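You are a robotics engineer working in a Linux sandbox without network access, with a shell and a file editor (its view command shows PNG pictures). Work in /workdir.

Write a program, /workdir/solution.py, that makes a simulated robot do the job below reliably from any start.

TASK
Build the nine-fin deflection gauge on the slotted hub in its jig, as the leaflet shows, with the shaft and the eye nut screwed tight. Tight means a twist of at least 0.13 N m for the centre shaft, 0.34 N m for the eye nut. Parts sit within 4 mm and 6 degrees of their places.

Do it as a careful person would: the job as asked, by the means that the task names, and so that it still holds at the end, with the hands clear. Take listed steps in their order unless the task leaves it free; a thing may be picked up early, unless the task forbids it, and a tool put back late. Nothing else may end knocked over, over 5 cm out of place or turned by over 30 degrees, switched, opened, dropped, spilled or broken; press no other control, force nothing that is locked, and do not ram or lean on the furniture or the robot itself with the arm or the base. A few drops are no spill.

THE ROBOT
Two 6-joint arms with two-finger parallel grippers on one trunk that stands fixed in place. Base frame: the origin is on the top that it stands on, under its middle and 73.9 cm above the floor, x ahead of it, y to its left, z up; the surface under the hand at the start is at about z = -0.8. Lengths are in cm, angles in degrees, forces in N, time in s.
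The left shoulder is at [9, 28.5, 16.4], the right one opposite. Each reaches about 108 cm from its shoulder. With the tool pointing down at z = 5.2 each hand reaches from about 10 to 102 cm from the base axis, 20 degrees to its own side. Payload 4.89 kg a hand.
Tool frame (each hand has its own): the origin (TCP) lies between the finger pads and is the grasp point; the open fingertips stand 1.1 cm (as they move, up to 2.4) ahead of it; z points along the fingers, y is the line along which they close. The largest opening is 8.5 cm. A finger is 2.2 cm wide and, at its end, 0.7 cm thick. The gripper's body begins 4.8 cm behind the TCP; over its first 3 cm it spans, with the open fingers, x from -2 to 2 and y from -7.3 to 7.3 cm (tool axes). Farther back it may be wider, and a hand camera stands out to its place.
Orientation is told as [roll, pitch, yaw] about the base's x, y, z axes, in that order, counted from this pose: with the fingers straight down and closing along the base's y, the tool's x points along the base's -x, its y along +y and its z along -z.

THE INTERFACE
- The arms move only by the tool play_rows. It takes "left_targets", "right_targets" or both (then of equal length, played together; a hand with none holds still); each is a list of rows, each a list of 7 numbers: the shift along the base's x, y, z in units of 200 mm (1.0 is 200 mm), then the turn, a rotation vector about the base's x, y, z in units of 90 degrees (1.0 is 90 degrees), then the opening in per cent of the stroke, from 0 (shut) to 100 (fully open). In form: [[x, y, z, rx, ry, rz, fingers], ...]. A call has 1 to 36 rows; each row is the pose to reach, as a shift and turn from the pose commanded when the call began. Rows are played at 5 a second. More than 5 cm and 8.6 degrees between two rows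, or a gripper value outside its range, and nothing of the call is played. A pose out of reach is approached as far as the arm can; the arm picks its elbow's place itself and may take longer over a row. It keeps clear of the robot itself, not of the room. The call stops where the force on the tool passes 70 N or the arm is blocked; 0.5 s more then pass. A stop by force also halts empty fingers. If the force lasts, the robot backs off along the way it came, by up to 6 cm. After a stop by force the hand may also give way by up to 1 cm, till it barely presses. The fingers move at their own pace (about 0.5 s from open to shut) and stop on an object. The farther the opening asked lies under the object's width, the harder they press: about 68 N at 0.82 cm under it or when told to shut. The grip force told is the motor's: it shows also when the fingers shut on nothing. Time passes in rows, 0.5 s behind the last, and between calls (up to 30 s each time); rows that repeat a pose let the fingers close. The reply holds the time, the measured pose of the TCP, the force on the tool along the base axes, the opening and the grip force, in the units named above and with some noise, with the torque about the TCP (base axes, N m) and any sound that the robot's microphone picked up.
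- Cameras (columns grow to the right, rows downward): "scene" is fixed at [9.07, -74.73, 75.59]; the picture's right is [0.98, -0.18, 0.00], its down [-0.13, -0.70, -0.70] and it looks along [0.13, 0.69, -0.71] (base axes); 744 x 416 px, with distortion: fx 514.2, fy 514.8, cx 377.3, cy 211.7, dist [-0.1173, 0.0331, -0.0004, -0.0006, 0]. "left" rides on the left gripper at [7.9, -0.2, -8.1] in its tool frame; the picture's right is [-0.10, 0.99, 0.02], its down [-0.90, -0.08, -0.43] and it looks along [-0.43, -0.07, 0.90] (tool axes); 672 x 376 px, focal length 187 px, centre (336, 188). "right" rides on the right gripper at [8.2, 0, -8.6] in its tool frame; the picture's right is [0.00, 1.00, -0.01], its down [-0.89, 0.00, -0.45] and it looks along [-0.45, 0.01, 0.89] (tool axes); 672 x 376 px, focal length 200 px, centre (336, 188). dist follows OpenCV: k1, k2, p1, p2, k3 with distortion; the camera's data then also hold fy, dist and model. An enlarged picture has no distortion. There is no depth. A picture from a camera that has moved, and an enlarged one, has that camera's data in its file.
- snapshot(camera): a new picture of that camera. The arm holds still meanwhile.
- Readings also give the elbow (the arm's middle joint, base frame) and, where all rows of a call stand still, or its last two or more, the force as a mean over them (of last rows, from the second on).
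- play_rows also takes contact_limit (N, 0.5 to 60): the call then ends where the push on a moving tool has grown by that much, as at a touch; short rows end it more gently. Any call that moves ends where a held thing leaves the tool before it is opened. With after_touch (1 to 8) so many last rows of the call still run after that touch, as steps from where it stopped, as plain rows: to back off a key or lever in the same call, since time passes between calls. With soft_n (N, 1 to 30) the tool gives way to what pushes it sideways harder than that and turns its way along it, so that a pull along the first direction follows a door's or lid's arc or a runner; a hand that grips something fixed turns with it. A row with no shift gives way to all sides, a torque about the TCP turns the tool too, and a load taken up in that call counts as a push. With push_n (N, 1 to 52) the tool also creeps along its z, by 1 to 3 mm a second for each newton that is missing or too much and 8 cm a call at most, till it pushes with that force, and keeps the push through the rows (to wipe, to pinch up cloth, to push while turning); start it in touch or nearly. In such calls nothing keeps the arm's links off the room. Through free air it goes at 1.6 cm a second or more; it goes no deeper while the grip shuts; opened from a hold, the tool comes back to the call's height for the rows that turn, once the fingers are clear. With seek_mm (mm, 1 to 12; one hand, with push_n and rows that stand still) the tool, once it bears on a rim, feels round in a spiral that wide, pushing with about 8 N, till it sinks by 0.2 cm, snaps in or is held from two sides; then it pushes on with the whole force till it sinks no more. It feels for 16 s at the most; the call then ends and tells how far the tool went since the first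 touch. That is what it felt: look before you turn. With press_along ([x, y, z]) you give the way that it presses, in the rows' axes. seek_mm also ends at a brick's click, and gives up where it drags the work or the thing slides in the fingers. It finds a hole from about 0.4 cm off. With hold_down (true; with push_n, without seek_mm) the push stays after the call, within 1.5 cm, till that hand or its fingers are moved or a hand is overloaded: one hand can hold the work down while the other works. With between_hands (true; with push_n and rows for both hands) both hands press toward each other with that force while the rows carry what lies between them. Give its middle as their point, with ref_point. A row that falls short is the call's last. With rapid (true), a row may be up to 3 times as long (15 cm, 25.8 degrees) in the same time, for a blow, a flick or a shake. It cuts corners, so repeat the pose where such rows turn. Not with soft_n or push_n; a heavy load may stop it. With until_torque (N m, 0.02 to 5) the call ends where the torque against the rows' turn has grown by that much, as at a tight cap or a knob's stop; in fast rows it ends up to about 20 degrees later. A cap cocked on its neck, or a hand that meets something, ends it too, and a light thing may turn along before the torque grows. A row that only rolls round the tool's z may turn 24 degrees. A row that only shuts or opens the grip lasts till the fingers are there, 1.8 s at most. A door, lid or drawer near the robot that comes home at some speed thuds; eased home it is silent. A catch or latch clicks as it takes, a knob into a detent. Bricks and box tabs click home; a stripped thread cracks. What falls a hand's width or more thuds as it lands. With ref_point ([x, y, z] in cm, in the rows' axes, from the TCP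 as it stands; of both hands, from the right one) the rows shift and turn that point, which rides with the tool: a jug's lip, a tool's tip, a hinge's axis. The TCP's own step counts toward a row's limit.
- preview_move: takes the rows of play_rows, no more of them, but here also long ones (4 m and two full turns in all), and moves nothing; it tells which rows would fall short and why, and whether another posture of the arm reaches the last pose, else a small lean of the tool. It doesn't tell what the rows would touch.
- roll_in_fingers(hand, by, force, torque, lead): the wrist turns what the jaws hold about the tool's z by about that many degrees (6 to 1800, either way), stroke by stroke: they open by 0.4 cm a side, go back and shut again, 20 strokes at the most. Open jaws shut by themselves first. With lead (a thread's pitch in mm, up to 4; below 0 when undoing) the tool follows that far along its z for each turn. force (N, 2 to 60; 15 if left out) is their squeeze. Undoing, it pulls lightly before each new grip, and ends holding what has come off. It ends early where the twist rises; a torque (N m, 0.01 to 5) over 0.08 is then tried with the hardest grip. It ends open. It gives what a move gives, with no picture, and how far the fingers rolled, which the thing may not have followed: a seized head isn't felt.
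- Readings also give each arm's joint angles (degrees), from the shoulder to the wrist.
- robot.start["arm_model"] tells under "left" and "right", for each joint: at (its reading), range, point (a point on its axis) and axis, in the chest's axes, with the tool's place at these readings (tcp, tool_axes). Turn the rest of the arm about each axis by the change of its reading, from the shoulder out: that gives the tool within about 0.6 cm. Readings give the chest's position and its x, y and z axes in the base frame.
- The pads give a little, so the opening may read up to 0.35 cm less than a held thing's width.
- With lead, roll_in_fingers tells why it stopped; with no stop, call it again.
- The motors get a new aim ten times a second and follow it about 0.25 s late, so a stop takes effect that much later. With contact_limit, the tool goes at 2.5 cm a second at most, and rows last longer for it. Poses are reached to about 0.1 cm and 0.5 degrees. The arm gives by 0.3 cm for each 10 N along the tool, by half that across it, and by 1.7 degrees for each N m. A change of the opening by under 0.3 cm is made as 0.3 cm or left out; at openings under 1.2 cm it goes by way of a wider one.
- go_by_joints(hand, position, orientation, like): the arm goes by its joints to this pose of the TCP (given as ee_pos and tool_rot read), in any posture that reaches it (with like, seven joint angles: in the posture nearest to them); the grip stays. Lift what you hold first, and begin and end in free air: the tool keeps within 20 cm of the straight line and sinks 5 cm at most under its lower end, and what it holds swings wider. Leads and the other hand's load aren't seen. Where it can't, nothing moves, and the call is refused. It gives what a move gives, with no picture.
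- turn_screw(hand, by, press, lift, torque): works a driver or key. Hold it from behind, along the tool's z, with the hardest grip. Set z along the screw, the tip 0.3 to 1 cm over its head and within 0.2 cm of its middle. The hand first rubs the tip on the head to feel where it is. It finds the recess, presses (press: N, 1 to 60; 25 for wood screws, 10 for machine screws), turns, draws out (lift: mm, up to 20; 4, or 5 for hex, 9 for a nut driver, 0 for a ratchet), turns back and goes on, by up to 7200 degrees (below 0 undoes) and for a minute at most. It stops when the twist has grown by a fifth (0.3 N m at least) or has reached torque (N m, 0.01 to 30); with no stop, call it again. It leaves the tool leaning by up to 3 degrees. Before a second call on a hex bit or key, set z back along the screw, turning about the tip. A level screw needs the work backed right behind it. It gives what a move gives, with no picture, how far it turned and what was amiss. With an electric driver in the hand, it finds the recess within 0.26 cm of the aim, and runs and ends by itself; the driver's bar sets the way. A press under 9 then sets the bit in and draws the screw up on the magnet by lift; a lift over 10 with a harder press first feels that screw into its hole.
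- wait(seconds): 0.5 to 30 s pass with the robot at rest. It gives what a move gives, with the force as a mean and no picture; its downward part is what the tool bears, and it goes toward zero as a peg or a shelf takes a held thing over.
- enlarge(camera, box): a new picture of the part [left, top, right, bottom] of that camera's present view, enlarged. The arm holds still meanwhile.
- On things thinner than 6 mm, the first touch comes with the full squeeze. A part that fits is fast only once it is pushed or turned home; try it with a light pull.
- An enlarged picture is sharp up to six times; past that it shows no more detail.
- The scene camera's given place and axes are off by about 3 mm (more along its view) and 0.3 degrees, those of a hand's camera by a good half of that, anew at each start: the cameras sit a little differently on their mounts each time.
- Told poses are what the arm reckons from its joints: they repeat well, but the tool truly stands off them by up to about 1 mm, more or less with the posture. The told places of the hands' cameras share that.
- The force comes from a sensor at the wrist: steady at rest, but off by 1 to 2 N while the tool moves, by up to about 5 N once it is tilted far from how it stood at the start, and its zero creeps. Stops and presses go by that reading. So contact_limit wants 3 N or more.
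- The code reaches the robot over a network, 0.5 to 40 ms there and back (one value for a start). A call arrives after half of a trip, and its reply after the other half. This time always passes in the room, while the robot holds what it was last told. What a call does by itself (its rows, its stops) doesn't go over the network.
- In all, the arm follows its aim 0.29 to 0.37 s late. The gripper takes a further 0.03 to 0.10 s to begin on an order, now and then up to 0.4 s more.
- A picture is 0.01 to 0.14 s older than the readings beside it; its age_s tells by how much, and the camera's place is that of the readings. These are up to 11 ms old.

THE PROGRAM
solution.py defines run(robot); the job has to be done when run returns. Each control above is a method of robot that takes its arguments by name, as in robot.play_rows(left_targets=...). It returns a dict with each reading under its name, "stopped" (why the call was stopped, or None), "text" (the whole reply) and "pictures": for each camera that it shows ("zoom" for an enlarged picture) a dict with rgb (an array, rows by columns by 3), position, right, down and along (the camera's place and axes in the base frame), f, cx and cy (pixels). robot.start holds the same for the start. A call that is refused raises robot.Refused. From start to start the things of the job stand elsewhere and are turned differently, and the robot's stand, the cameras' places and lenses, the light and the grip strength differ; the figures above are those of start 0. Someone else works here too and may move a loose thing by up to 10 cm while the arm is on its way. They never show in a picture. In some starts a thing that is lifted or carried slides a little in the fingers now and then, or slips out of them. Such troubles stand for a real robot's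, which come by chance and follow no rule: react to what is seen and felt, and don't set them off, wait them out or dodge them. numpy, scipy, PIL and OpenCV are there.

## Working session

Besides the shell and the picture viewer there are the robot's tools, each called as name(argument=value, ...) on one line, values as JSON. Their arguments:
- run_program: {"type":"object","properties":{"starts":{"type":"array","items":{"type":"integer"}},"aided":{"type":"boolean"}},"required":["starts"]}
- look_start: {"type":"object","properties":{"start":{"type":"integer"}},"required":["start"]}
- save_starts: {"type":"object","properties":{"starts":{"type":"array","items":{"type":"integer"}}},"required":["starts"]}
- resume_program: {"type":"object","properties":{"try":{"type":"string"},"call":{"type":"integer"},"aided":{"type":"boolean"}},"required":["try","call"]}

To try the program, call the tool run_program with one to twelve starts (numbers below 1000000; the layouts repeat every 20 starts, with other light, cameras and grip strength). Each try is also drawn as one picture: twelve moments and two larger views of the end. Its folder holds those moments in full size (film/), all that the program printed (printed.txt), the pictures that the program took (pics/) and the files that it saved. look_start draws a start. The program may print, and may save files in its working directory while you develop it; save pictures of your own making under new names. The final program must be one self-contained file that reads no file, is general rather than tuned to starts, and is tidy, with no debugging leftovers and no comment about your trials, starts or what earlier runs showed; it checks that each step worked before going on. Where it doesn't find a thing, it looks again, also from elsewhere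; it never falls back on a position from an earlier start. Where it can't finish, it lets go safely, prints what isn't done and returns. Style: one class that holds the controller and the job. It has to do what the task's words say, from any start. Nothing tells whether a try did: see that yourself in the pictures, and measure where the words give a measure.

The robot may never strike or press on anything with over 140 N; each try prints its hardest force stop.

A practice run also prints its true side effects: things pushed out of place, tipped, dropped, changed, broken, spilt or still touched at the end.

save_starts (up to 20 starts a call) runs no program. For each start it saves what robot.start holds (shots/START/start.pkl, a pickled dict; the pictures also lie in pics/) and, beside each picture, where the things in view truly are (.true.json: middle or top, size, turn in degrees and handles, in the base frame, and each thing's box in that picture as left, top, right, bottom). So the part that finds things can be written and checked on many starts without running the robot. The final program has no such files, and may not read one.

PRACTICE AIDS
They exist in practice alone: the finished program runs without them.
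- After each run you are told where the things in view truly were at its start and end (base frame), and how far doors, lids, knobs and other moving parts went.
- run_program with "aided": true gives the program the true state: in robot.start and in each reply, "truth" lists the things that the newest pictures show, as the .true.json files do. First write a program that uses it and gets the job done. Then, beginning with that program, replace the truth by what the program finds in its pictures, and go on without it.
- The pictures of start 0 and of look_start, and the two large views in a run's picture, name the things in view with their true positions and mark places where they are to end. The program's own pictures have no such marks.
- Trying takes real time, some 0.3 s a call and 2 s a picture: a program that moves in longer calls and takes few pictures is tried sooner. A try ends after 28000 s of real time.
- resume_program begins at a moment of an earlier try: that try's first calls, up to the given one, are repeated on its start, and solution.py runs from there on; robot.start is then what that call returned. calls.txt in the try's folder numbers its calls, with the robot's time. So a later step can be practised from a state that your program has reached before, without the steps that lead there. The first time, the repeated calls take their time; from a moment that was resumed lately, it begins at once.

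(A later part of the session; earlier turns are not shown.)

View /workdir/tmp/scenes0.png

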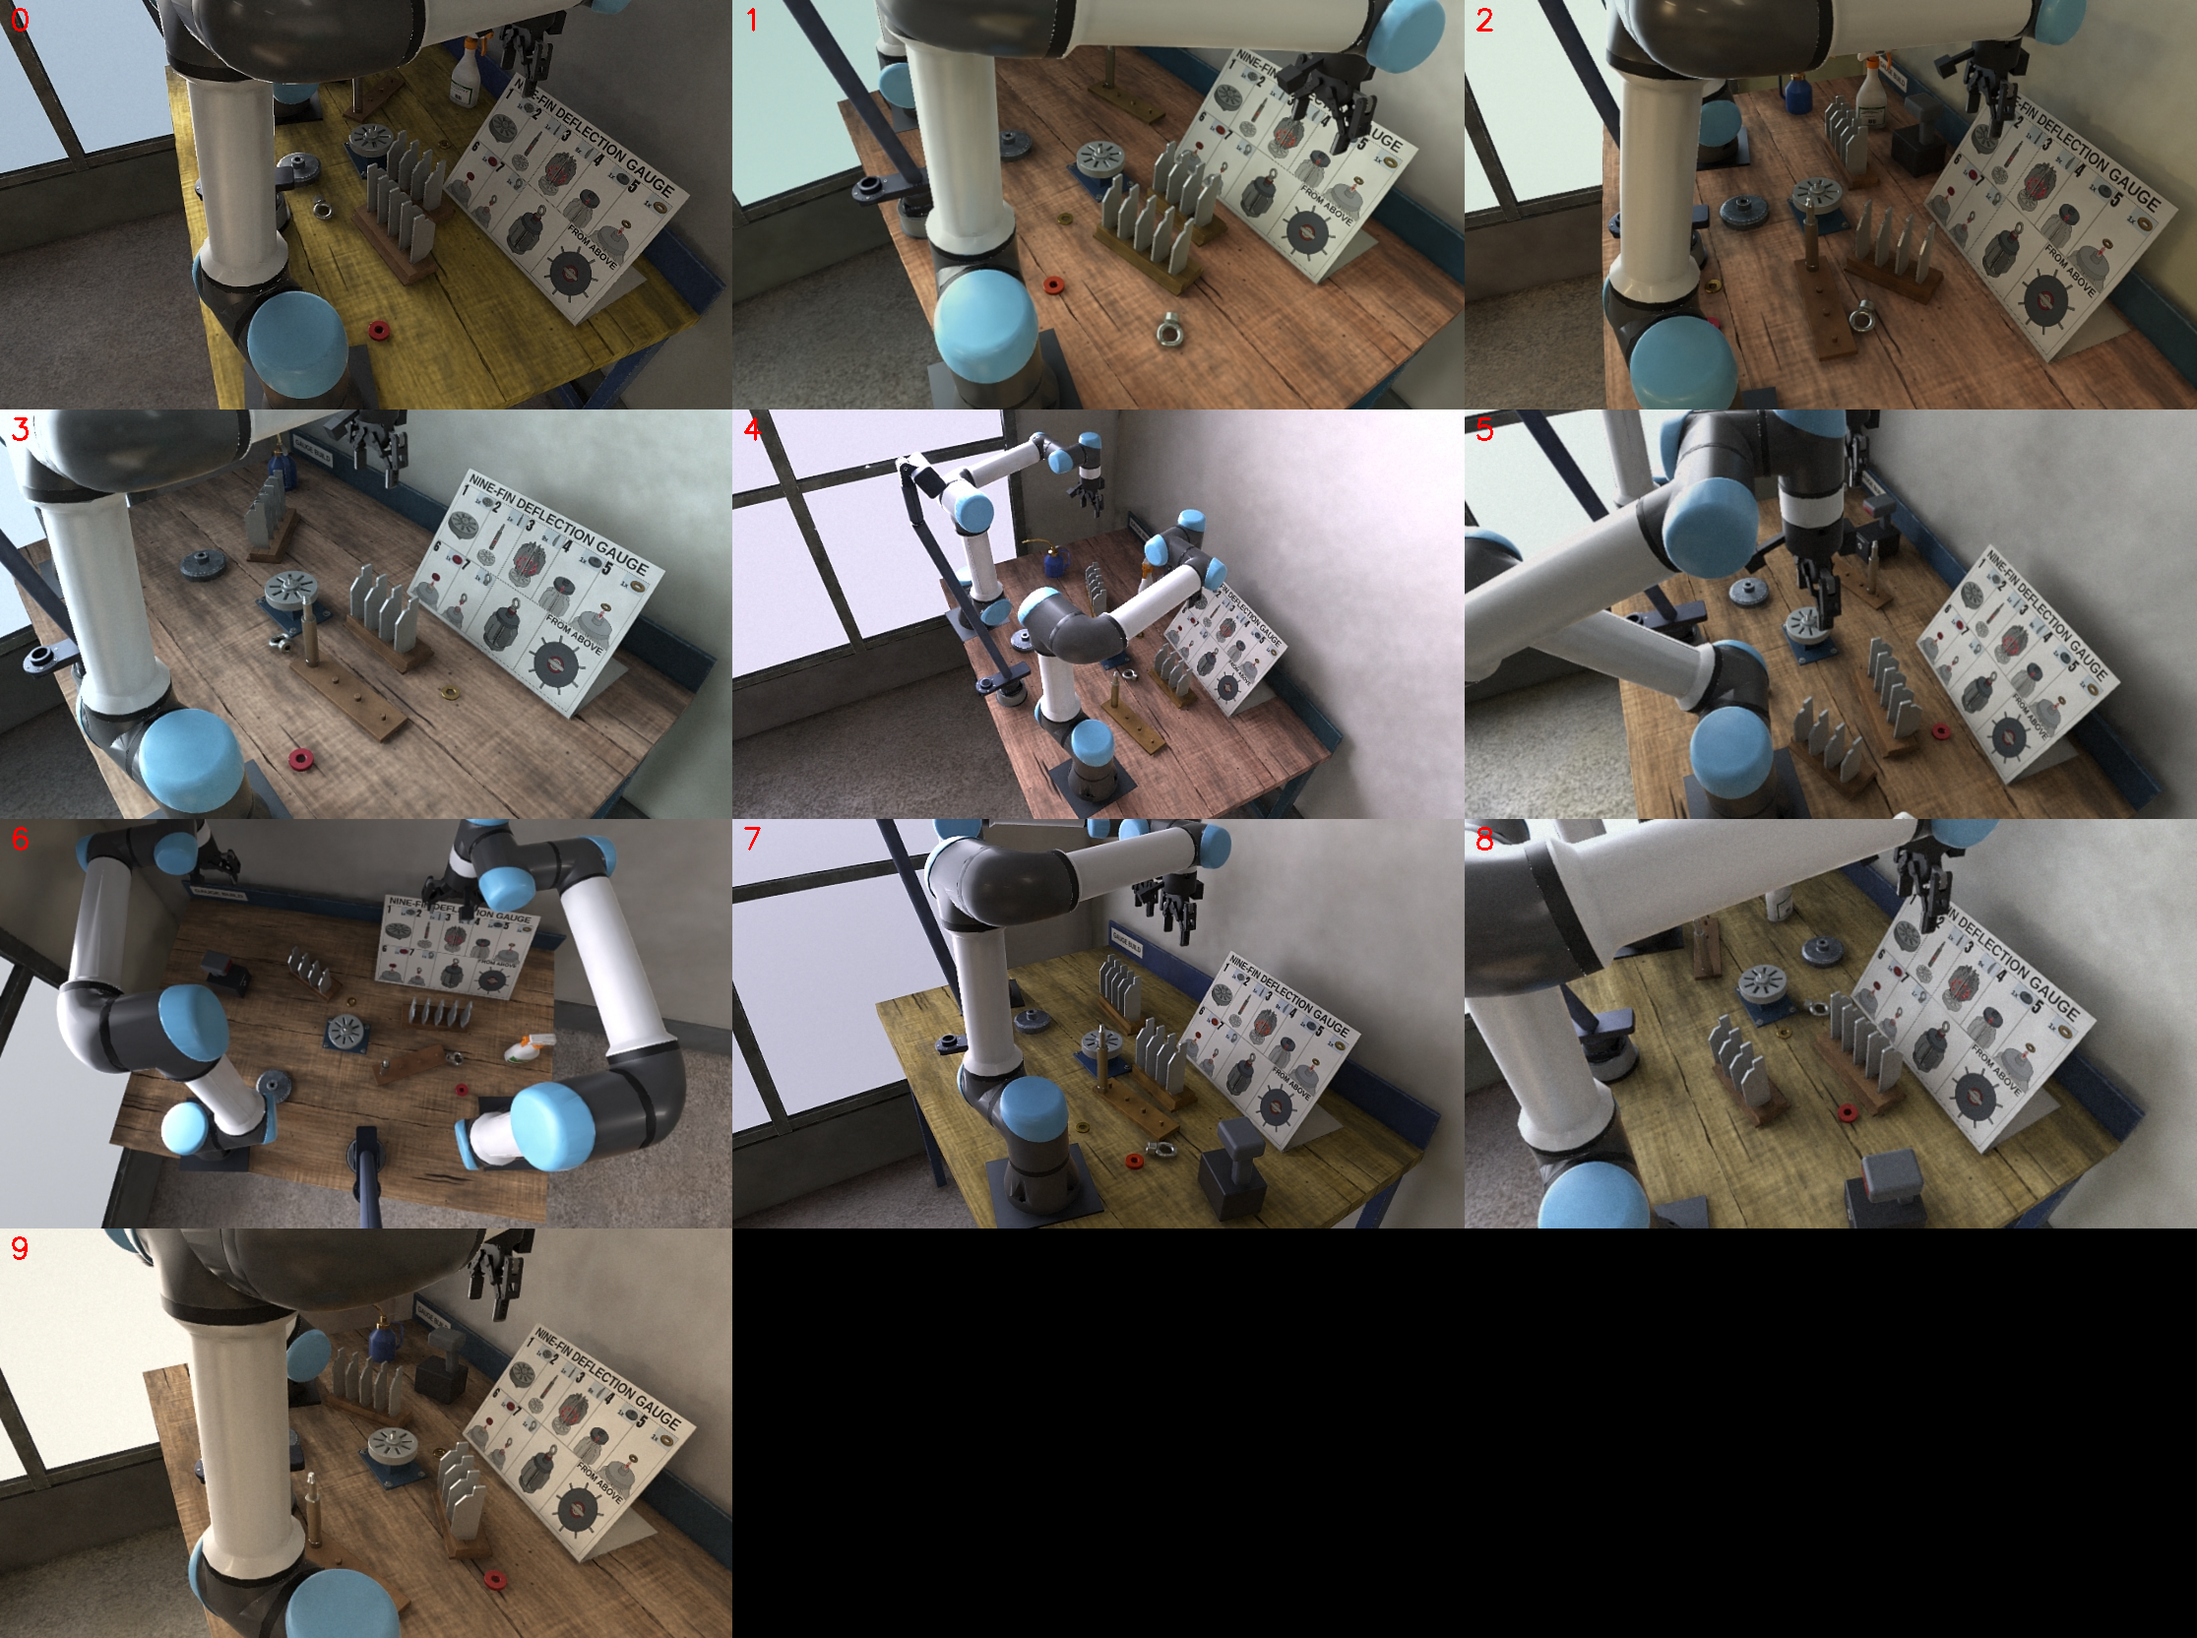

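View /workdir/tmp/scenes1.png

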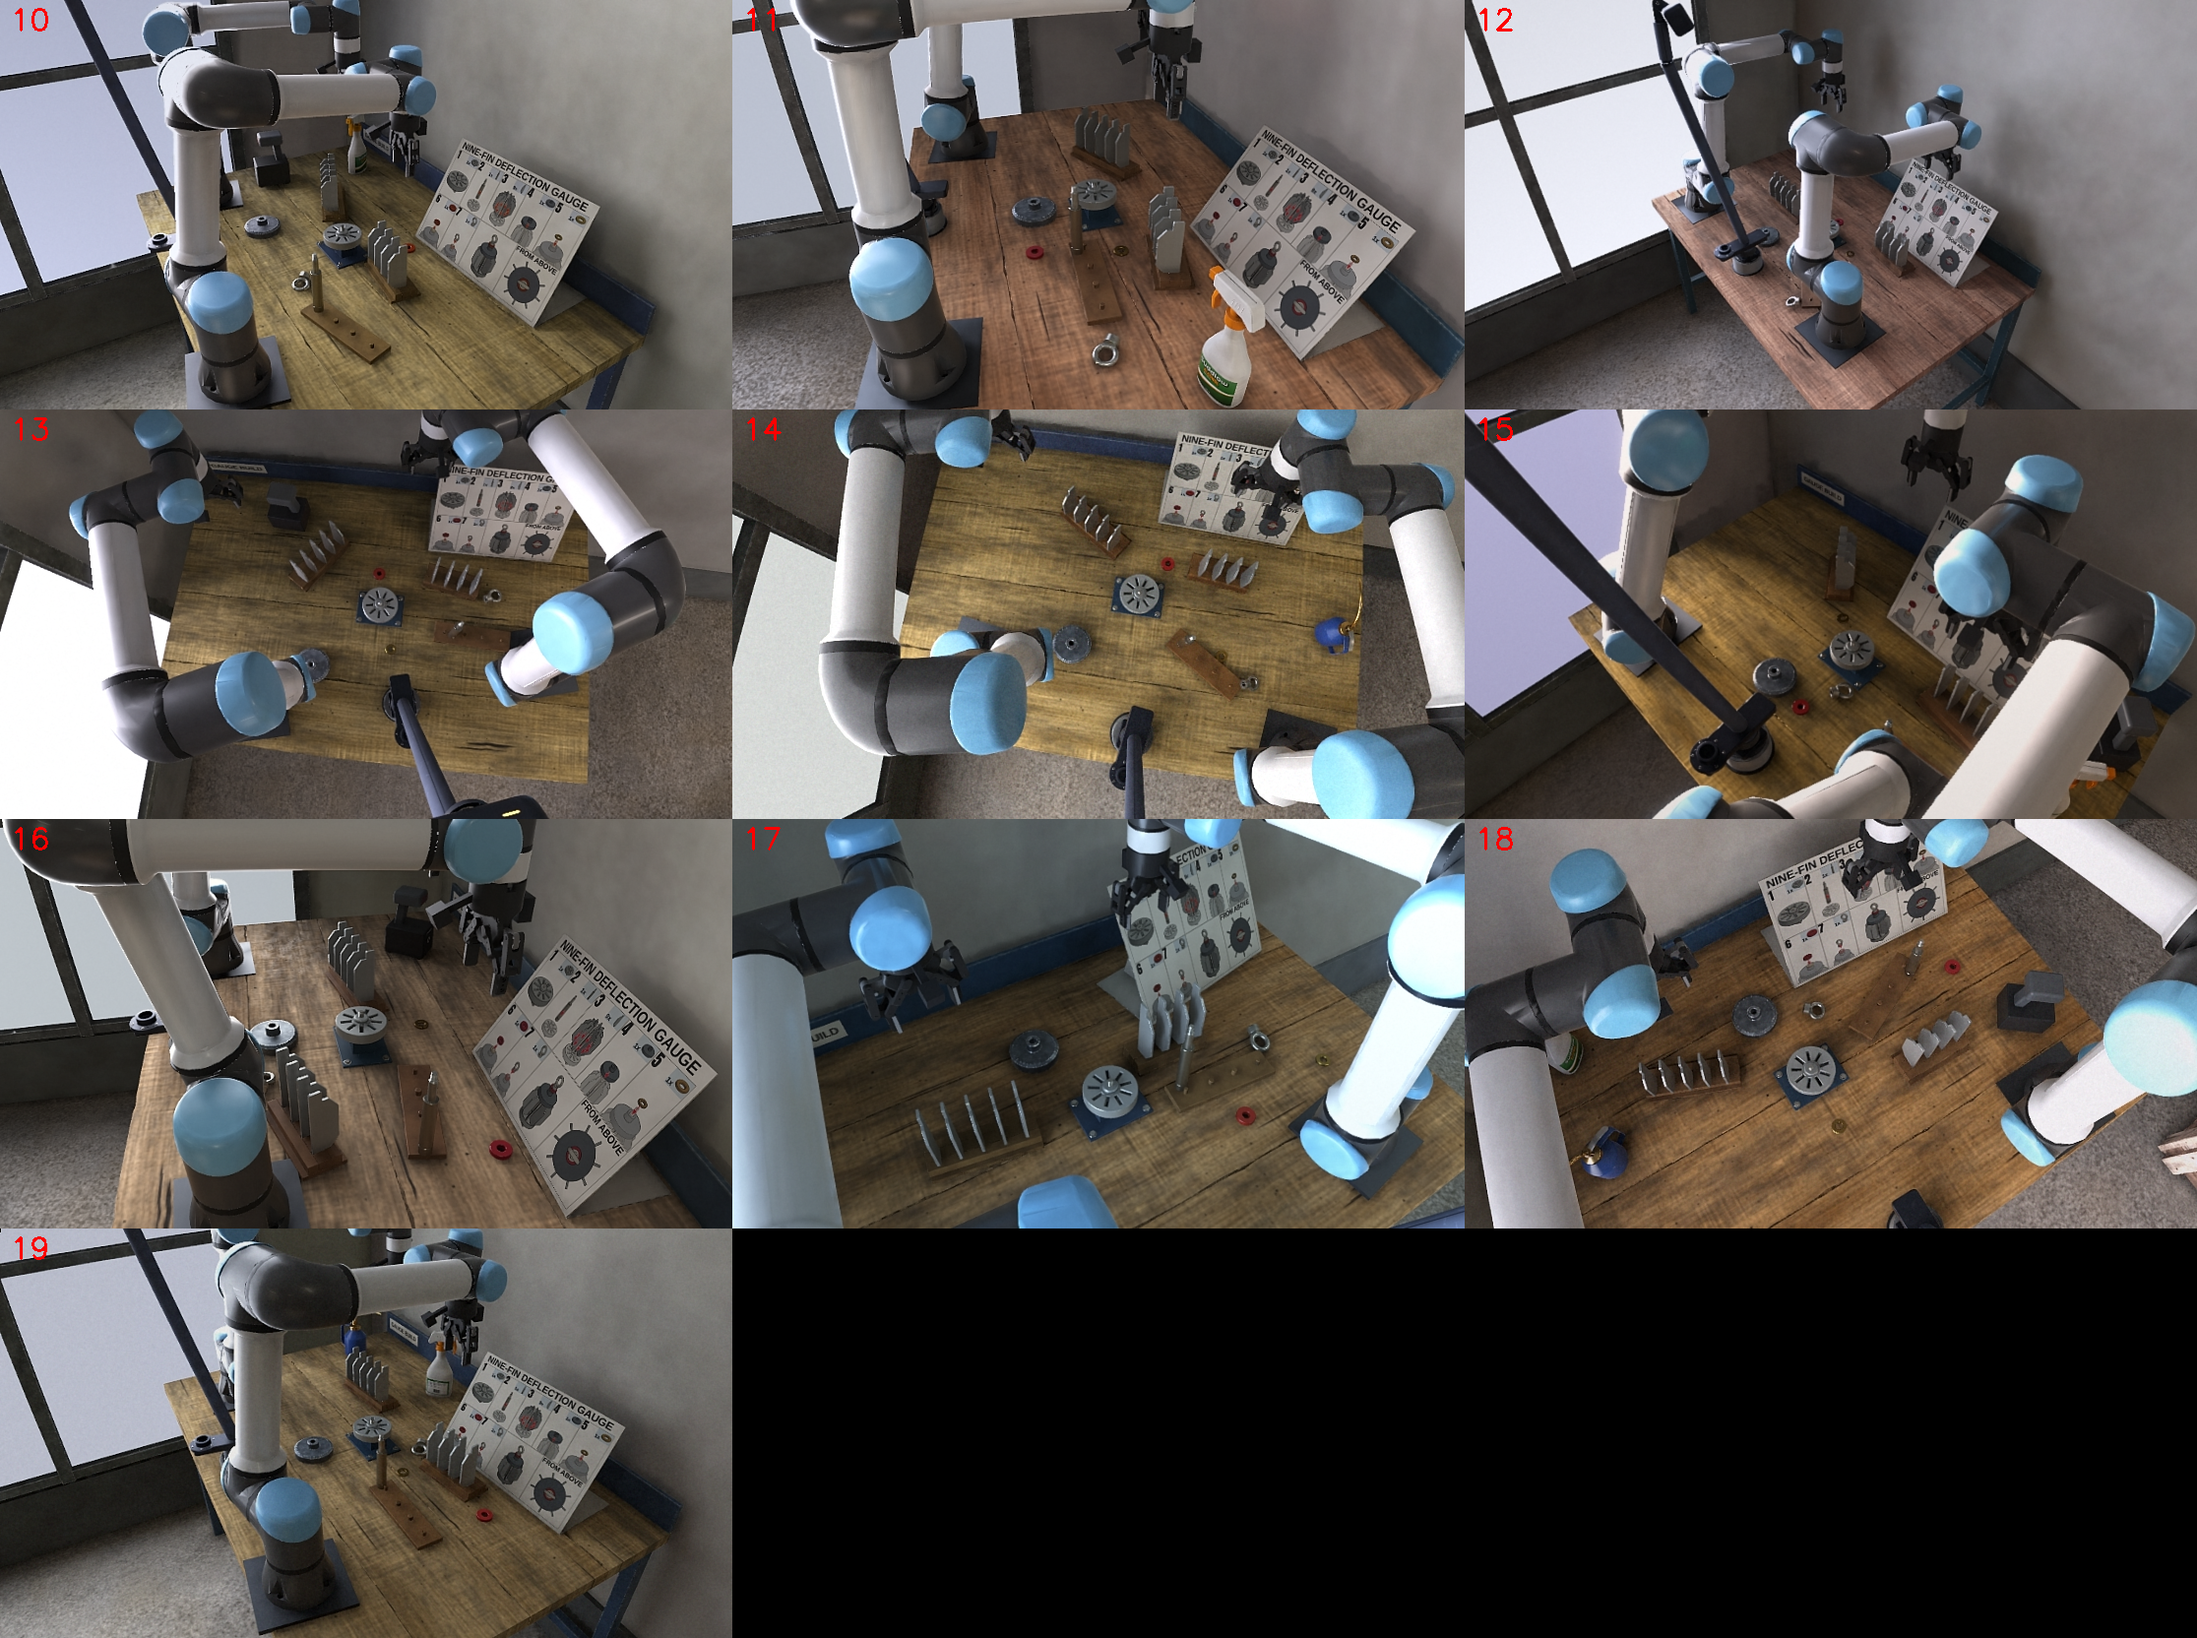

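```bash
cd /workdir && cat > tmp/truth.py <<'E'
import json,pickle
for i in range(20):
    seen={}
    for c in ('scene','left','right'):
        for t in json.load(open(f'shots/{i}/pics/000_{c}.true.json'))['things']:
            seen[(t['name'],tuple(t['centre']))]=t
    d=pickle.load(open(f'shots/{i}/start.pkl','rb'))
    print('==',i,d['left_ee_pos'],d['left_tool_rot'],d['right_ee_pos'],d['right_tool_rot'],d['pictures']['scene']['position'],d['pictures']['left']['f'],d['pictures']['right']['f'])
    fins=[t for t in seen.values() if t['name']=='gauge fin']
    print('  fins',len(fins),fins[0]['size'],fins[0]['foot_top_z'],[(t['centre'][0],t['centre'][1],t['yaw']) for t in fins])
    for t in seen.values():
        if t['name']!='gauge fin': print('  ',t['name'],t['centre'],t.get('size'),t.get('yaw'),t.get('tilt'),t.get('foot_top_z'))
E
python3 tmp/truth.py
```

```text
== 0 [42.74, 36.41, 35.32] [-0.1, 0.0, 0.1] [47.28, -3.8, 30.17] [0.0, -0.1, 0.1] [  9.07 -74.73  75.59] 187.1 199.5
  fins 9 [4.6, 0.5, 13.8] [0.0, 13.9] [(28.7, -17.6, 21.0), (27.4, -14.0, 21.0), (26.0, -10.4, 21.0), (24.7, -6.8, 21.0), (23.3, -3.3, 21.0), (28.7, 4.7, -153.0), (30.4, 1.2, -153.0), (32.2, -2.2, -153.0), (33.9, -5.6, -153.0)]
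   nose cap [8.5, 13.3, 1.2] [10.0, 10.0, 4.0] 93.0 0 [-0.8, 3.2]
   brass washer [43.6, 17.1, -0.5] [3.1, 3.1, 0.5] 125.0 0 [-0.8, -0.3]
   red collar [18.5, -30.0, -0.3] [3.7, 3.7, 0.9] 41.0 0 [-0.8, 0.1]
   centre shaft [25.2, 33.0, 8.5] [2.3, 2.3, 16.3] 136.0 0 [0.4, 16.7]
   eye nut [12.3, 0.0, 0.2] [4.5, 2.5, 5.8] 14.0 101 [-1.6, 1.9]
   alcohol spray trigger [55.9, 31.4, 17.1] None None None None
   leaflet [54.7, -13.3, 11.6] [40.3, 19.8, 24.7] -70.0 0 [-0.8, 23.9]
== 1 [53.23, 17.71, 38.45] [0.0, -0.1, 0.0] [58.56, -31.72, 28.1] [0.1, 0.1, 0.1] [  6.78 -78.1   71.66] 171.1 162.3
  fins 9 [4.6, 0.5, 13.4] [0.6, 14.1] [(32.1, -16.8, -155.0), (33.7, -20.3, -155.0), (35.3, -23.7, -155.0), (37.0, -27.2, -155.0), (38.6, -30.7, -155.0), (45.0, -11.2, -164.0), (46.1, -14.9, -164.0), (47.1, -18.6, -164.0), (48.1, -22.3, -164.0)]
   nose cap [20.5, 16.4, 1.8] [10.0, 10.0, 3.8] 119.0 0 [-0.1, 3.7]
   brass washer [25.4, -9.6, 0.1] [3.1, 3.1, 0.5] -143.0 0 [-0.1, 0.4]
   red collar [18.4, -24.5, 0.3] [3.6, 3.6, 0.9] 39.0 0 [-0.1, 0.7]
   centre shaft [51.0, 31.5, 8.9] [2.3, 2.3, 15.8] 86.0 0 [1.0, 16.8]
   eye nut [33.0, -40.0, 0.8] [4.5, 2.5, 5.6] -31.0 101 [-1.0, 2.6]
   leaflet [66.3, -18.4, 12.1] [41.1, 18.5, 24.5] -78.0 0 [-0.1, 24.4]
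   fin holder [47.8, -16.4, 1.1] [16.3, 7.7, 2.5] -74.0 0 [-0.1, 2.4]
== 2 [47.97, 36.66, 27.4] [0.0, 0.0, 0.0] [55.64, -7.27, 29.28] [0.1, 0.0, 0.1] [ 16.26 -79.62  70.37] 175.6 174.7
  fins 9 [4.9, 0.5, 14.3] [0.0, 14.3] [(38.4, 36.2, -173.0), (38.8, 32.1, -173.0), (39.3, 28.0, -173.0), (39.8, 23.9, -173.0), (40.3, 19.8, -173.0), (35.3, -8.1, -132.0), (38.4, -10.9, -132.0), (41.4, -13.6, -132.0), (44.4, -16.4, -132.0)]
   nose cap [13.8, 12.3, 1.2] [10.7, 10.7, 4.1] 95.0 0 [-0.8, 3.3]
   brass washer [6.6, -8.4, -0.5] [3.3, 3.3, 0.5] -111.0 0 [-0.8, -0.3]
   red collar [5.8, -18.2, -0.3] [3.9, 3.9, 0.9] 170.0 0 [-0.8, 0.1]
   centre shaft [25.7, -7.8, 8.8] [2.5, 2.5, 16.8] -36.0 0 [0.4, 17.2]
   eye nut [32.4, -21.5, 0.2] [4.9, 2.7, 6.0] -28.0 102 [-1.9, 2.2]
   alcohol spray trigger [54.5, 46.4, 18.8] None None None None
   alcohol spray [51.4, 46.7, 11.4] [10.2, 5.3, 24.5] 174.0 0 [-0.8, 23.7]
== 3 [65.16, 45.74, 28.11] [0.0, 0.0, 0.0] [54.49, -13.44, 32.29] [0.0, 0.0, 0.0] [  2.03 -83.41  74.92] 181.5 172.4
  fins 9 [5.2, 0.5, 14.3] [0.6, 14.9] [(55.8, 32.0, 137.0), (52.8, 28.9, 137.0), (49.9, 25.7, 137.0), (47.0, 22.6, 137.0), (44.1, 19.4, 137.0), (49.3, -16.2, -176.0), (49.6, -20.4, -176.0), (50.0, -24.7, -176.0), (50.3, -29.0, -176.0)]
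   nose cap [30.7, 23.0, 1.8] [11.2, 11.2, 4.1] 46.0 0 [-0.2, 3.9]
   brass washer [52.0, -40.6, 0.0] [3.4, 3.4, 0.5] -122.0 0 [-0.2, 0.3]
   red collar [22.3, -37.2, 0.2] [4.1, 4.1, 0.9] 75.0 0 [-0.2, 0.7]
   centre shaft [35.0, -20.3, 9.4] [2.6, 2.6, 16.8] -26.0 0 [1.0, 17.8]
   eye nut [33.1, -11.4, 0.8] [5.1, 2.8, 6.0] 177.0 102 [-1.2, 2.8]
   oil can [67.6, 51.8, 9.8] [19.9, 8.4, 20.0] -104.0 0 [-0.2, 19.7]
   slotted hub [40.7, -2.9, 4.6] [11.2, 11.1, 7.5] -86.0 0 [0.8, 8.3]
== 4 [54.62, 33.81, 37.34] [0.0, 0.1, -0.1] [51.44, -22.33, 36.92] [0.0, 0.0, 0.0] [ -37.66 -106.29  144.16] 166.8 178.0
  fins 9 [5.1, 0.5, 14.9] [0.7, 15.7] [(52.6, 29.4, 157.0), (51.0, 25.5, 157.0), (49.3, 21.5, 157.0), (47.6, 17.6, 157.0), (46.0, 13.7, 157.0), (47.9, -21.3, 178.0), (47.7, -25.5, 178.0), (47.5, -29.8, 178.0), (47.4, -34.1, 178.0)]
   nose cap [15.8, 18.9, 2.0] [11.1, 11.1, 4.3] 99.0 0 [-0.1, 4.1]
   brass washer [54.5, -1.7, 0.1] [3.4, 3.4, 0.5] 114.0 0 [-0.1, 0.4]
   red collar [29.8, 11.7, 0.4] [4.1, 4.1, 1.0] 91.0 0 [-0.1, 0.8]
   centre shaft [26.6, -24.0, 9.9] [2.6, 2.6, 17.6] -32.0 0 [1.2, 18.7]
   eye nut [39.1, -16.2, 0.9] [5.0, 2.8, 6.3] -162.0 101 [-1.1, 2.9]
   alcohol spray trigger [63.5, 9.1, 19.6] None None None None
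   leaflet [69.4, -29.2, 13.9] [42.6, 21.1, 28.0] -99.0 0 [-0.1, 27.8]
== 5 [38.79, -1.69, 38.1] [0.0, 0.0, 0.0] [22.48, -31.65, 35.74] [-0.1, 0.0, 0.5] [  7.86 -79.61  82.73] 166.5 165.8
  fins 9 [4.6, 0.5, 13.4] [0.5, 13.9] [(37.5, -38.8, -4.0), (37.8, -35.0, -4.0), (38.0, -31.2, -4.0), (38.3, -27.4, -4.0), (38.6, -23.5, -4.0), (19.2, -33.2, -153.0), (21.0, -36.7, -153.0), (22.7, -40.1, -153.0), (24.4, -43.5, -153.0)]
   nose cap [18.9, 12.3, 1.7] [10.0, 10.0, 3.8] 95.0 0 [-0.2, 3.6]
   red collar [45.3, -39.5, 0.2] [3.6, 3.6, 0.9] 48.0 0 [-0.2, 0.6]
   centre shaft [47.9, 2.1, 8.8] [2.3, 2.3, 15.7] -87.0 0 [0.9, 16.6]
   eye nut [13.4, -18.3, 0.7] [4.5, 2.5, 5.6] -83.0 101 [-1.1, 2.5]
   fin holder [23.0, -37.8, 1.0] [16.3, 7.7, 2.5] -63.0 0 [-0.2, 2.3]
   slotted hub [28.5, -7.2, 4.3] [10.0, 9.9, 7.1] -87.0 0 [0.7, 7.8]
   fin holder [36.7, -31.1, 1.0] [20.1, 7.7, 2.5] 86.0 0 [-0.2, 2.3]
== 6 [67.13, 38.22, 29.94] [-0.2, -0.1, 0.1] [52.82, -19.14, 37.79] [0.0, -0.1, 0.1] [  0.13   1.46 114.57] 187.2 164.8
  fins 9 [4.6, 0.5, 13.3] [-0.2, 13.2] [(39.1, -13.4, 175.0), (38.8, -17.2, 175.0), (38.4, -21.0, 175.0), (38.1, -24.8, 175.0), (37.8, -28.5, 175.0), (55.2, 20.7, 142.0), (52.9, 17.7, 142.0), (50.5, 14.7, 142.0), (48.2, 11.7, 142.0)]
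   nose cap [19.1, 26.1, 1.0] [9.9, 9.9, 3.8] 29.0 0 [-0.9, 2.9]
   brass washer [45.1, 4.0, -0.7] [3.0, 3.0, 0.5] 52.0 0 [-0.9, -0.5]
   red collar [18.0, -27.7, -0.5] [3.6, 3.6, 0.9] 34.0 0 [-0.9, -0.1]
   centre shaft [23.0, -5.2, 8.0] [2.3, 2.3, 15.7] 53.0 0 [0.2, 15.9]
   eye nut [27.1, -26.5, 0.4] [4.5, 2.5, 5.6] -1.0 114 [-2.0, 2.8]
   bar code scanner [51.4, 41.3, 7.3] [8.0, 10.3, 16.4] -17.0 0 [-0.9, 15.5]
   leaflet [58.3, -25.4, 11.1] [42.0, 19.1, 24.1] -99.0 0 [-0.9, 23.1]
== 7 [51.31, 22.69, 31.23] [-0.1, 0.0, 0.1] [46.46, -9.93, 36.27] [0.0, -0.1, 0.0] [  -3.58 -115.     81.66] 163.2 187.5
  fins 9 [5.0, 0.5, 16.2] [0.3, 16.5] [(41.1, 25.2, -173.0), (41.6, 21.1, -173.0), (42.2, 17.0, -173.0), (42.7, 12.8, -173.0), (43.3, 8.7, -173.0), (38.3, -13.7, -165.0), (39.4, -17.7, -165.0), (40.4, -21.7, -165.0), (41.5, -25.7, -165.0)]
   nose cap [16.2, 20.6, 1.7] [10.8, 10.8, 4.6] -81.0 0 [-0.6, 4.0]
   brass washer [18.4, -27.6, -0.3] [3.3, 3.3, 0.6] -141.0 0 [-0.6, 0.0]
   red collar [25.8, -41.3, -0.1] [3.9, 3.9, 1.0] -11.0 0 [-0.6, 0.4]
   centre shaft [26.2, -17.7, 10.3] [2.5, 2.5, 19.0] -71.0 0 [0.8, 19.8]
   eye nut [32.6, -40.3, 0.4] [4.9, 2.7, 6.8] 72.0 100 [-1.5, 2.3]
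   fin holder [43.6, 17.1, 0.9] [21.8, 8.3, 3.0] -83.0 0 [-0.6, 2.4]
   slotted hub [30.2, -4.4, 4.8] [10.8, 10.7, 8.6] -76.0 0 [0.5, 9.1]
== 8 [51.51, 22.27, 37.87] [0.0, 0.0, 0.0] [54.19, -14.67, 36.46] [0.1, -0.1, 0.0] [ 27.63 -70.42  78.94] 187.8 202.2
  fins 9 [4.7, 0.5, 13.9] [0.1, 14.0] [(50.5, -21.0, 19.0), (49.3, -17.4, 19.0), (48.0, -13.7, 19.0), (46.8, -10.0, 19.0), (45.5, -6.4, 19.0), (22.7, -8.0, -158.0), (24.1, -11.6, -158.0), (25.6, -15.2, -158.0), (27.1, -18.7, -158.0)]
   nose cap [48.4, 21.1, 1.3] [10.1, 10.1, 4.0] -161.0 0 [-0.7, 3.3]
   brass washer [34.8, -1.2, -0.5] [3.1, 3.1, 0.5] 164.0 0 [-0.7, -0.2]
   red collar [42.2, -23.2, -0.3] [3.7, 3.7, 0.9] 176.0 0 [-0.7, 0.2]
   centre shaft [21.3, 20.6, 8.7] [2.3, 2.3, 16.4] -93.0 0 [0.5, 16.8]
   eye nut [42.9, 3.3, 0.2] [4.6, 2.5, 5.9] 56.0 101 [-1.6, 2.0]
   alcohol spray trigger [44.1, 42.8, 15.8] None None None None
   leaflet [65.8, -13.2, 12.3] [44.0, 19.5, 26.1] -75.0 0 [-0.7, 25.4]
== 9 [30.34, 36.52, 32.29] [0.0, 0.0, 0.0] [38.82, 0.82, 35.51] [0.0, 0.0, 0.0] [  0.09 -71.95  68.05] 199.9 176.6
  fins 9 [4.6, 0.5, 13.6] [-0.2, 13.4] [(20.2, 31.3, -137.0), (22.8, 28.6, -137.0), (25.4, 25.8, -137.0), (28.0, 23.0, -137.0), (30.6, 20.2, -137.0), (33.3, -6.5, 171.0), (32.7, -10.3, 171.0), (32.1, -14.0, 171.0), (31.6, -17.8, 171.0)]
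   nose cap [3.9, 18.0, 1.0] [9.9, 9.9, 3.9] 116.0 0 [-1.0, 2.9]
   brass washer [37.3, 7.8, -0.7] [3.0, 3.0, 0.5] 113.0 0 [-1.0, -0.5]
   red collar [34.4, -25.9, -0.5] [3.6, 3.6, 0.9] 30.0 0 [-1.0, -0.1]
   centre shaft [7.1, -12.2, 8.2] [2.3, 2.3, 16.0] 64.0 0 [0.2, 16.2]
   eye nut [37.9, -0.9, -0.1] [4.5, 2.5, 5.7] 32.0 101 [-1.8, 1.7]
   bar code scanner [45.7, 31.0, 7.3] [8.0, 10.4, 16.5] -141.0 0 [-1.0, 15.5]
   oil can [34.1, 51.6, 7.8] [17.5, 7.4, 17.5] 12.0 0 [-1.0, 16.5]
== 10 [50.8, 23.81, 34.81] [0.0, 0.0, 0.0] [54.82, -12.25, 28.1] [0.1, 0.0, -0.1] [   9.27 -124.07   84.39] 173.4 185.6
  fins 9 [5.0, 0.5, 14.0] [-0.1, 13.9] [(45.3, 32.7, 168.0), (44.4, 28.6, 168.0), (43.6, 24.5, 168.0), (42.7, 20.4, 168.0), (41.8, 16.3, 168.0), (47.0, -14.2, -175.0), (47.4, -18.4, -175.0), (47.7, -22.6, -175.0), (48.1, -26.7, -175.0)]
   nose cap [20.2, 16.0, 1.1] [10.9, 10.9, 4.0] -53.0 0 [-0.9, 3.1]
   brass washer [53.1, -2.5, -0.7] [3.4, 3.4, 0.5] 158.0 0 [-0.9, -0.4]
   red collar [58.6, -8.5, -0.5] [4.0, 4.0, 0.9] -170.0 0 [-0.9, 0.0]
   centre shaft [27.6, -27.1, 8.5] [2.5, 2.5, 16.5] -5.0 0 [0.3, 16.8]
   eye nut [25.9, -15.3, 0.1] [5.0, 2.7, 5.9] -32.0 102 [-1.9, 2.0]
   alcohol spray trigger [57.1, 43.8, 17.2] None None None None
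   slotted hub [40.5, -3.2, 3.8] [10.9, 10.9, 7.4] -78.0 0 [0.1, 7.5]
== 11 [59.8, 23.78, 34.86] [-0.1, 0.0, -0.1] [53.54, -16.79, 34.04] [0.1, 0.0, -0.1] [ 29.21 -96.35  66.77] 199.7 168.4
  fins 9 [5.0, 0.5, 14.4] [0.6, 15.0] [(42.4, 29.8, -145.0), (44.8, 26.4, -145.0), (47.2, 23.0, -145.0), (49.6, 19.5, -145.0), (52.0, 16.1, -145.0), (54.4, -15.6, 173.0), (53.9, -19.7, 173.0), (53.4, -23.9, 173.0), (52.9, -28.0, 173.0)]
   nose cap [27.1, 0.4, 1.8] [10.9, 10.9, 4.1] -5.0 0 [-0.2, 3.9]
   brass washer [45.5, -17.0, 0.0] [3.4, 3.4, 0.5] -71.0 0 [-0.2, 0.3]
   red collar [26.5, -14.9, 0.2] [4.0, 4.0, 0.9] -172.0 0 [-0.2, 0.7]
   centre shaft [35.8, -16.9, 9.5] [2.5, 2.5, 16.9] 50.0 0 [1.0, 18.0]
   eye nut [37.8, -44.6, 0.8] [4.9, 2.7, 6.1] -33.0 102 [-1.2, 2.7]
   fin holder [55.1, -22.0, 1.1] [17.8, 8.4, 2.7] -97.0 0 [-0.2, 2.5]
   slotted hub [41.9, -0.7, 4.6] [10.9, 10.9, 7.6] -82.0 0 [0.8, 8.4]
== 12 [58.27, 24.6, 32.88] [0.0, 0.0, 0.1] [58.06, -30.71, 29.78] [0.0, 0.0, 0.0] [ -62.19 -116.19  122.53] 168.3 168.7
  fins 9 [4.6, 0.5, 12.9] [0.3, 13.2] [(28.9, 24.4, 179.0), (28.8, 20.6, 179.0), (28.8, 16.8, 179.0), (28.7, 13.0, 179.0), (28.6, 9.1, 179.0), (39.9, -24.1, 174.0), (39.5, -27.9, 174.0), (39.0, -31.7, 174.0), (38.6, -35.5, 174.0)]
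   nose cap [13.0, 7.7, 1.4] [9.9, 9.9, 3.7] 167.0 0 [-0.4, 3.3]
   brass washer [31.1, -18.4, -0.2] [3.1, 3.1, 0.5] 175.0 0 [-0.4, 0.0]
   red collar [39.6, -2.4, 0.0] [3.6, 3.6, 0.8] -92.0 0 [-0.4, 0.4]
   eye nut [1.3, -24.5, 0.9] [4.5, 2.5, 5.4] -147.0 113 [-1.4, 3.1]
   leaflet [57.1, -34.0, 12.4] [38.9, 18.3, 25.7] -94.0 0 [-0.4, 25.3]
   fin holder [40.5, -30.0, 0.8] [16.2, 7.6, 2.4] -96.0 0 [-0.4, 2.0]
   fin holder [30.1, 16.8, 0.8] [20.1, 7.6, 2.4] -91.0 0 [-0.4, 2.0]
== 13 [51.36, 37.5, 31.08] [0.0, 0.0, 0.0] [54.24, -14.24, 30.57] [0.0, -0.1, 0.1] [ -0.7    5.51 115.41] 163.8 200.1
  fins 9 [4.7, 0.5, 13.8] [0.1, 13.9] [(40.3, 23.3, -140.0), (42.8, 20.3, -140.0), (45.4, 17.3, -140.0), (47.9, 14.3, -140.0), (50.4, 11.3, -140.0), (34.9, -14.9, 155.0), (33.2, -18.4, 155.0), (31.6, -22.0, 155.0), (29.9, -25.5, 155.0)]
   nose cap [14.4, 23.7, 1.2] [10.1, 10.1, 3.9] -3.0 0 [-0.7, 3.2]
   brass washer [15.9, 0.6, -0.5] [3.1, 3.1, 0.5] -19.0 0 [-0.7, -0.2]
   red collar [39.3, 0.6, -0.3] [3.7, 3.7, 0.9] -91.0 0 [-0.7, 0.2]
   centre shaft [17.4, -17.6, 8.6] [2.3, 2.3, 16.2] 157.0 0 [0.5, 16.7]
   eye nut [27.2, -32.3, 0.2] [4.6, 2.5, 5.8] 15.0 101 [-1.6, 2.0]
   bar code scanner [62.0, 25.5, 7.8] [8.3, 10.7, 17.1] 161.0 0 [-0.7, 16.3]
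   leaflet [48.9, -36.2, 12.1] [38.4, 18.3, 25.7] -104.0 0 [-0.7, 25.0]
== 14 [48.9, 43.56, 32.1] [0.0, 0.0, 0.0] [55.22, -9.78, 29.9] [0.1, 0.0, 0.0] [ 10.22  10.53 109.18] 166.4 177.6
  fins 9 [4.6, 0.5, 13.4] [0.3, 13.8] [(51.5, 32.1, 155.0), (49.9, 28.6, 155.0), (48.3, 25.2, 155.0), (46.7, 21.7, 155.0), (45.1, 18.3, 155.0), (45.4, -5.4, -178.0), (45.5, -9.2, -178.0), (45.6, -13.0, -178.0), (45.7, -16.8, -178.0)]
   nose cap [17.3, 21.1, 1.5] [9.9, 9.9, 3.8] -133.0 0 [-0.5, 3.4]
   brass washer [25.5, -17.1, -0.2] [3.0, 3.0, 0.5] 104.0 0 [-0.5, 0.0]
   red collar [45.3, 2.9, 0.0] [3.6, 3.6, 0.9] 148.0 0 [-0.5, 0.4]
   centre shaft [25.5, -5.9, 8.6] [2.3, 2.3, 15.8] -16.0 0 [0.7, 16.5]
   eye nut [20.8, -25.9, 1.1] [4.5, 2.5, 5.6] 22.0 118 [-1.4, 3.5]
   leaflet [66.1, -8.3, 11.9] [36.0, 16.6, 24.8] -83.0 0 [-0.5, 24.3]
   fin holder [46.8, -11.0, 0.8] [16.2, 7.6, 2.5] -88.0 0 [-0.5, 2.0]
== 15 [56.07, -2.79, 33.86] [0.0, -0.1, 0.0] [25.15, -29.48, 34.05] [0.2, 0.0, 0.2] [-21.29 -38.28  88.94] 162.9 188.2
  fins 9 [4.6, 0.5, 12.8] [0.1, 12.8] [(32.2, -38.7, -13.0), (33.1, -35.0, -13.0), (34.0, -31.3, -13.0), (34.8, -27.5, -13.0), (35.7, -23.8, -13.0), (46.9, 11.7, -56.0), (50.0, 13.8, -56.0), (53.2, 15.9, -56.0), (56.4, 18.0, -56.0)]
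   nose cap [16.2, 7.4, 1.1] [9.9, 9.9, 3.6] -172.0 0 [-0.7, 3.0]
   brass washer [40.2, 6.8, -0.4] [3.0, 3.0, 0.5] 173.0 0 [-0.7, -0.2]
   red collar [14.3, -1.9, -0.3] [3.6, 3.6, 0.8] 31.0 0 [-0.7, 0.1]
   centre shaft [15.9, -22.1, 7.9] [2.3, 2.3, 15.0] 97.0 0 [0.4, 15.4]
   eye nut [23.0, -6.5, 0.2] [4.5, 2.5, 5.4] 58.0 102 [-1.5, 2.0]
   alcohol spray trigger [27.1, -54.9, 16.8] None None None None
   leaflet [53.5, -22.7, 13.2] [39.8, 19.4, 27.7] -100.0 0 [-0.7, 27.0]
== 16 [54.46, 13.36, 32.1] [0.0, 0.1, 0.0] [46.29, -31.67, 31.31] [0.0, -0.1, 0.0] [ 10.64 -91.97  69.74] 160.9 168.0
  fins 9 [5.0, 0.5, 14.9] [0.4, 15.3] [(36.9, 25.1, -172.0), (37.5, 21.0, -172.0), (38.1, 16.9, -172.0), (38.7, 12.8, -172.0), (39.3, 8.6, -172.0), (21.2, -33.4, 15.0), (20.1, -29.3, 15.0), (19.1, -25.3, 15.0), (18.0, -21.3, 15.0)]
   nose cap [16.9, 1.9, 1.7] [10.8, 10.8, 4.3] -137.0 0 [-0.5, 3.8]
   brass washer [50.5, -0.5, -0.2] [3.3, 3.3, 0.5] -32.0 0 [-0.5, 0.1]
   red collar [50.8, -39.7, 0.0] [4.0, 4.0, 1.0] 78.0 0 [-0.5, 0.5]
   centre shaft [37.6, -37.0, 9.6] [2.5, 2.5, 17.5] -18.0 0 [0.8, 18.3]
   eye nut [13.2, -11.8, 0.5] [4.9, 2.7, 6.2] 161.0 101 [-1.4, 2.5]
   leaflet [65.9, -34.8, 13.1] [42.4, 20.0, 27.2] -94.0 0 [-0.5, 26.7]
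   parts board [40.6, -26.4, 0.9] [24.0, 6.7, 2.7] 76.0 0 [-0.5, 2.2]
== 17 [52.59, 19.67, 36.65] [0.0, 0.1, 0.0] [55.78, -25.1, 31.87] [0.0, 0.0, 0.0] [-4.59 29.2  91.56] 162.2 194.5
  fins 9 [5.1, 0.5, 16.6] [0.0, 16.6] [(50.4, 27.8, 164.0), (49.2, 23.7, 164.0), (48.0, 19.6, 164.0), (46.9, 15.6, 164.0), (45.7, 11.5, 164.0), (46.5, -19.2, 171.0), (45.8, -23.4, 171.0), (45.1, -27.6, 171.0), (44.4, -31.8, 171.0)]
   nose cap [63.6, -1.3, 1.4] [11.0, 11.0, 4.7] -83.0 0 [-1.0, 3.8]
   brass washer [22.2, -52.3, -0.7] [3.4, 3.4, 0.6] -57.0 0 [-1.0, -0.4]
   red collar [23.0, -27.1, -0.4] [4.0, 4.0, 1.1] -82.0 0 [-1.0, 0.1]
   centre shaft [36.3, -20.9, 10.2] [2.5, 2.5, 19.5] 166.0 0 [0.5, 20.0]
   eye nut [35.2, -44.4, 0.1] [5.0, 2.8, 7.0] -108.0 100 [-2.1, 2.2]
   fin holder [46.9, -25.7, 0.6] [18.1, 8.5, 3.1] -99.0 0 [-1.0, 2.1]
   leaflet [64.9, -47.8, 14.9] [42.7, 19.7, 31.7] -86.0 0 [-1.0, 30.7]
== 18 [52.22, 20.53, 35.59] [0.0, 0.0, 0.0] [56.78, -23.75, 28.08] [0.0, 0.0, 0.0] [ 11.83  16.58 105.37] 183.9 176.2
  fins 9 [4.7, 0.5, 12.3] [0.2, 12.5] [(51.5, 31.7, 160.0), (50.1, 28.1, 160.0), (48.8, 24.4, 160.0), (47.4, 20.8, 160.0), (46.1, 17.1, 160.0), (30.3, -29.7, 0.0), (30.3, -25.8, 0.0), (30.3, -21.9, 0.0), (30.3, -18.0, 0.0)]
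   nose cap [55.9, 5.6, 1.3] [10.1, 10.1, 3.5] 159.0 0 [-0.5, 3.0]
   brass washer [25.4, 2.0, -0.3] [3.1, 3.1, 0.4] -97.0 0 [-0.5, -0.1]
   red collar [43.9, -40.6, -0.1] [3.7, 3.7, 0.8] -80.0 0 [-0.5, 0.3]
   centre shaft [47.5, -30.5, 7.8] [2.3, 2.3, 14.4] 4.0 0 [0.6, 15.0]
   eye nut [50.4, -6.7, 0.4] [4.6, 2.5, 5.2] -38.0 103 [-1.4, 2.2]
   leaflet [66.1, -27.4, 11.5] [43.1, 17.9, 24.1] -91.0 0 [-0.5, 23.6]
   parts board [45.7, -22.7, 0.6] [22.4, 6.2, 2.2] 117.0 0 [-0.5, 1.7]
== 19 [58.18, 34.45, 28.89] [0.0, -0.1, -0.1] [54.71, -12.46, 30.4] [0.0, 0.0, 0.0] [  -2.9  -115.31   86.03] 169.8 170.4
  fins 9 [5.0, 0.5, 13.6] [-0.1, 13.4] [(42.3, 34.1, -165.0), (43.3, 30.0, -165.0), (44.3, 26.0, -165.0), (45.4, 22.0, -165.0), (46.4, 18.0, -165.0), (48.3, -16.2, -163.0), (49.5, -20.2, -163.0), (50.7, -24.2, -163.0), (51.9, -28.2, -163.0)]
   nose cap [20.5, 2.2, 1.0] [10.8, 10.8, 3.9] -44.0 0 [-0.9, 3.0]
   brass washer [40.3, -14.9, -0.7] [3.3, 3.3, 0.5] 24.0 0 [-0.9, -0.4]
   red collar [52.2, -37.4, -0.5] [3.9, 3.9, 0.9] -35.0 0 [-0.9, 0.0]
   centre shaft [32.6, -19.4, 8.2] [2.5, 2.5, 15.9] 146.0 0 [0.3, 16.2]
   eye nut [48.4, -7.6, 0.1] [4.9, 2.7, 5.7] -34.0 102 [-1.8, 2.0]
   alcohol spray trigger [70.2, 17.1, 17.1] None None None None
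   alcohol spray [67.8, 19.2, 10.3] [10.3, 5.4, 22.5] 139.0 0 [-0.9, 21.6]
```

```bash
cd /workdir && cat > solution.py <<'E'
import numpy as np
def run(robot):
    for box in ([405,50,680,320],[430,70,550,190],[500,100,600,200],[560,130,670,240],[410,140,540,260],[490,170,620,310],[250,150,340,240],[340,145,440,275],[175,130,235,185],[260,215,305,255],[280,180,420,340],[435,272,475,305],[285,335,325,375]):
        r=robot.enlarge(camera='scene',box=box)
        print({k:(v if k!='rgb' else v.shape) for k,v in r['pictures']['zoom'].items()})
    print(r['text']); print(r.keys())
    print([a for a in dir(robot) if not a.startswith('_')])
E
```

```text
(no output)
```

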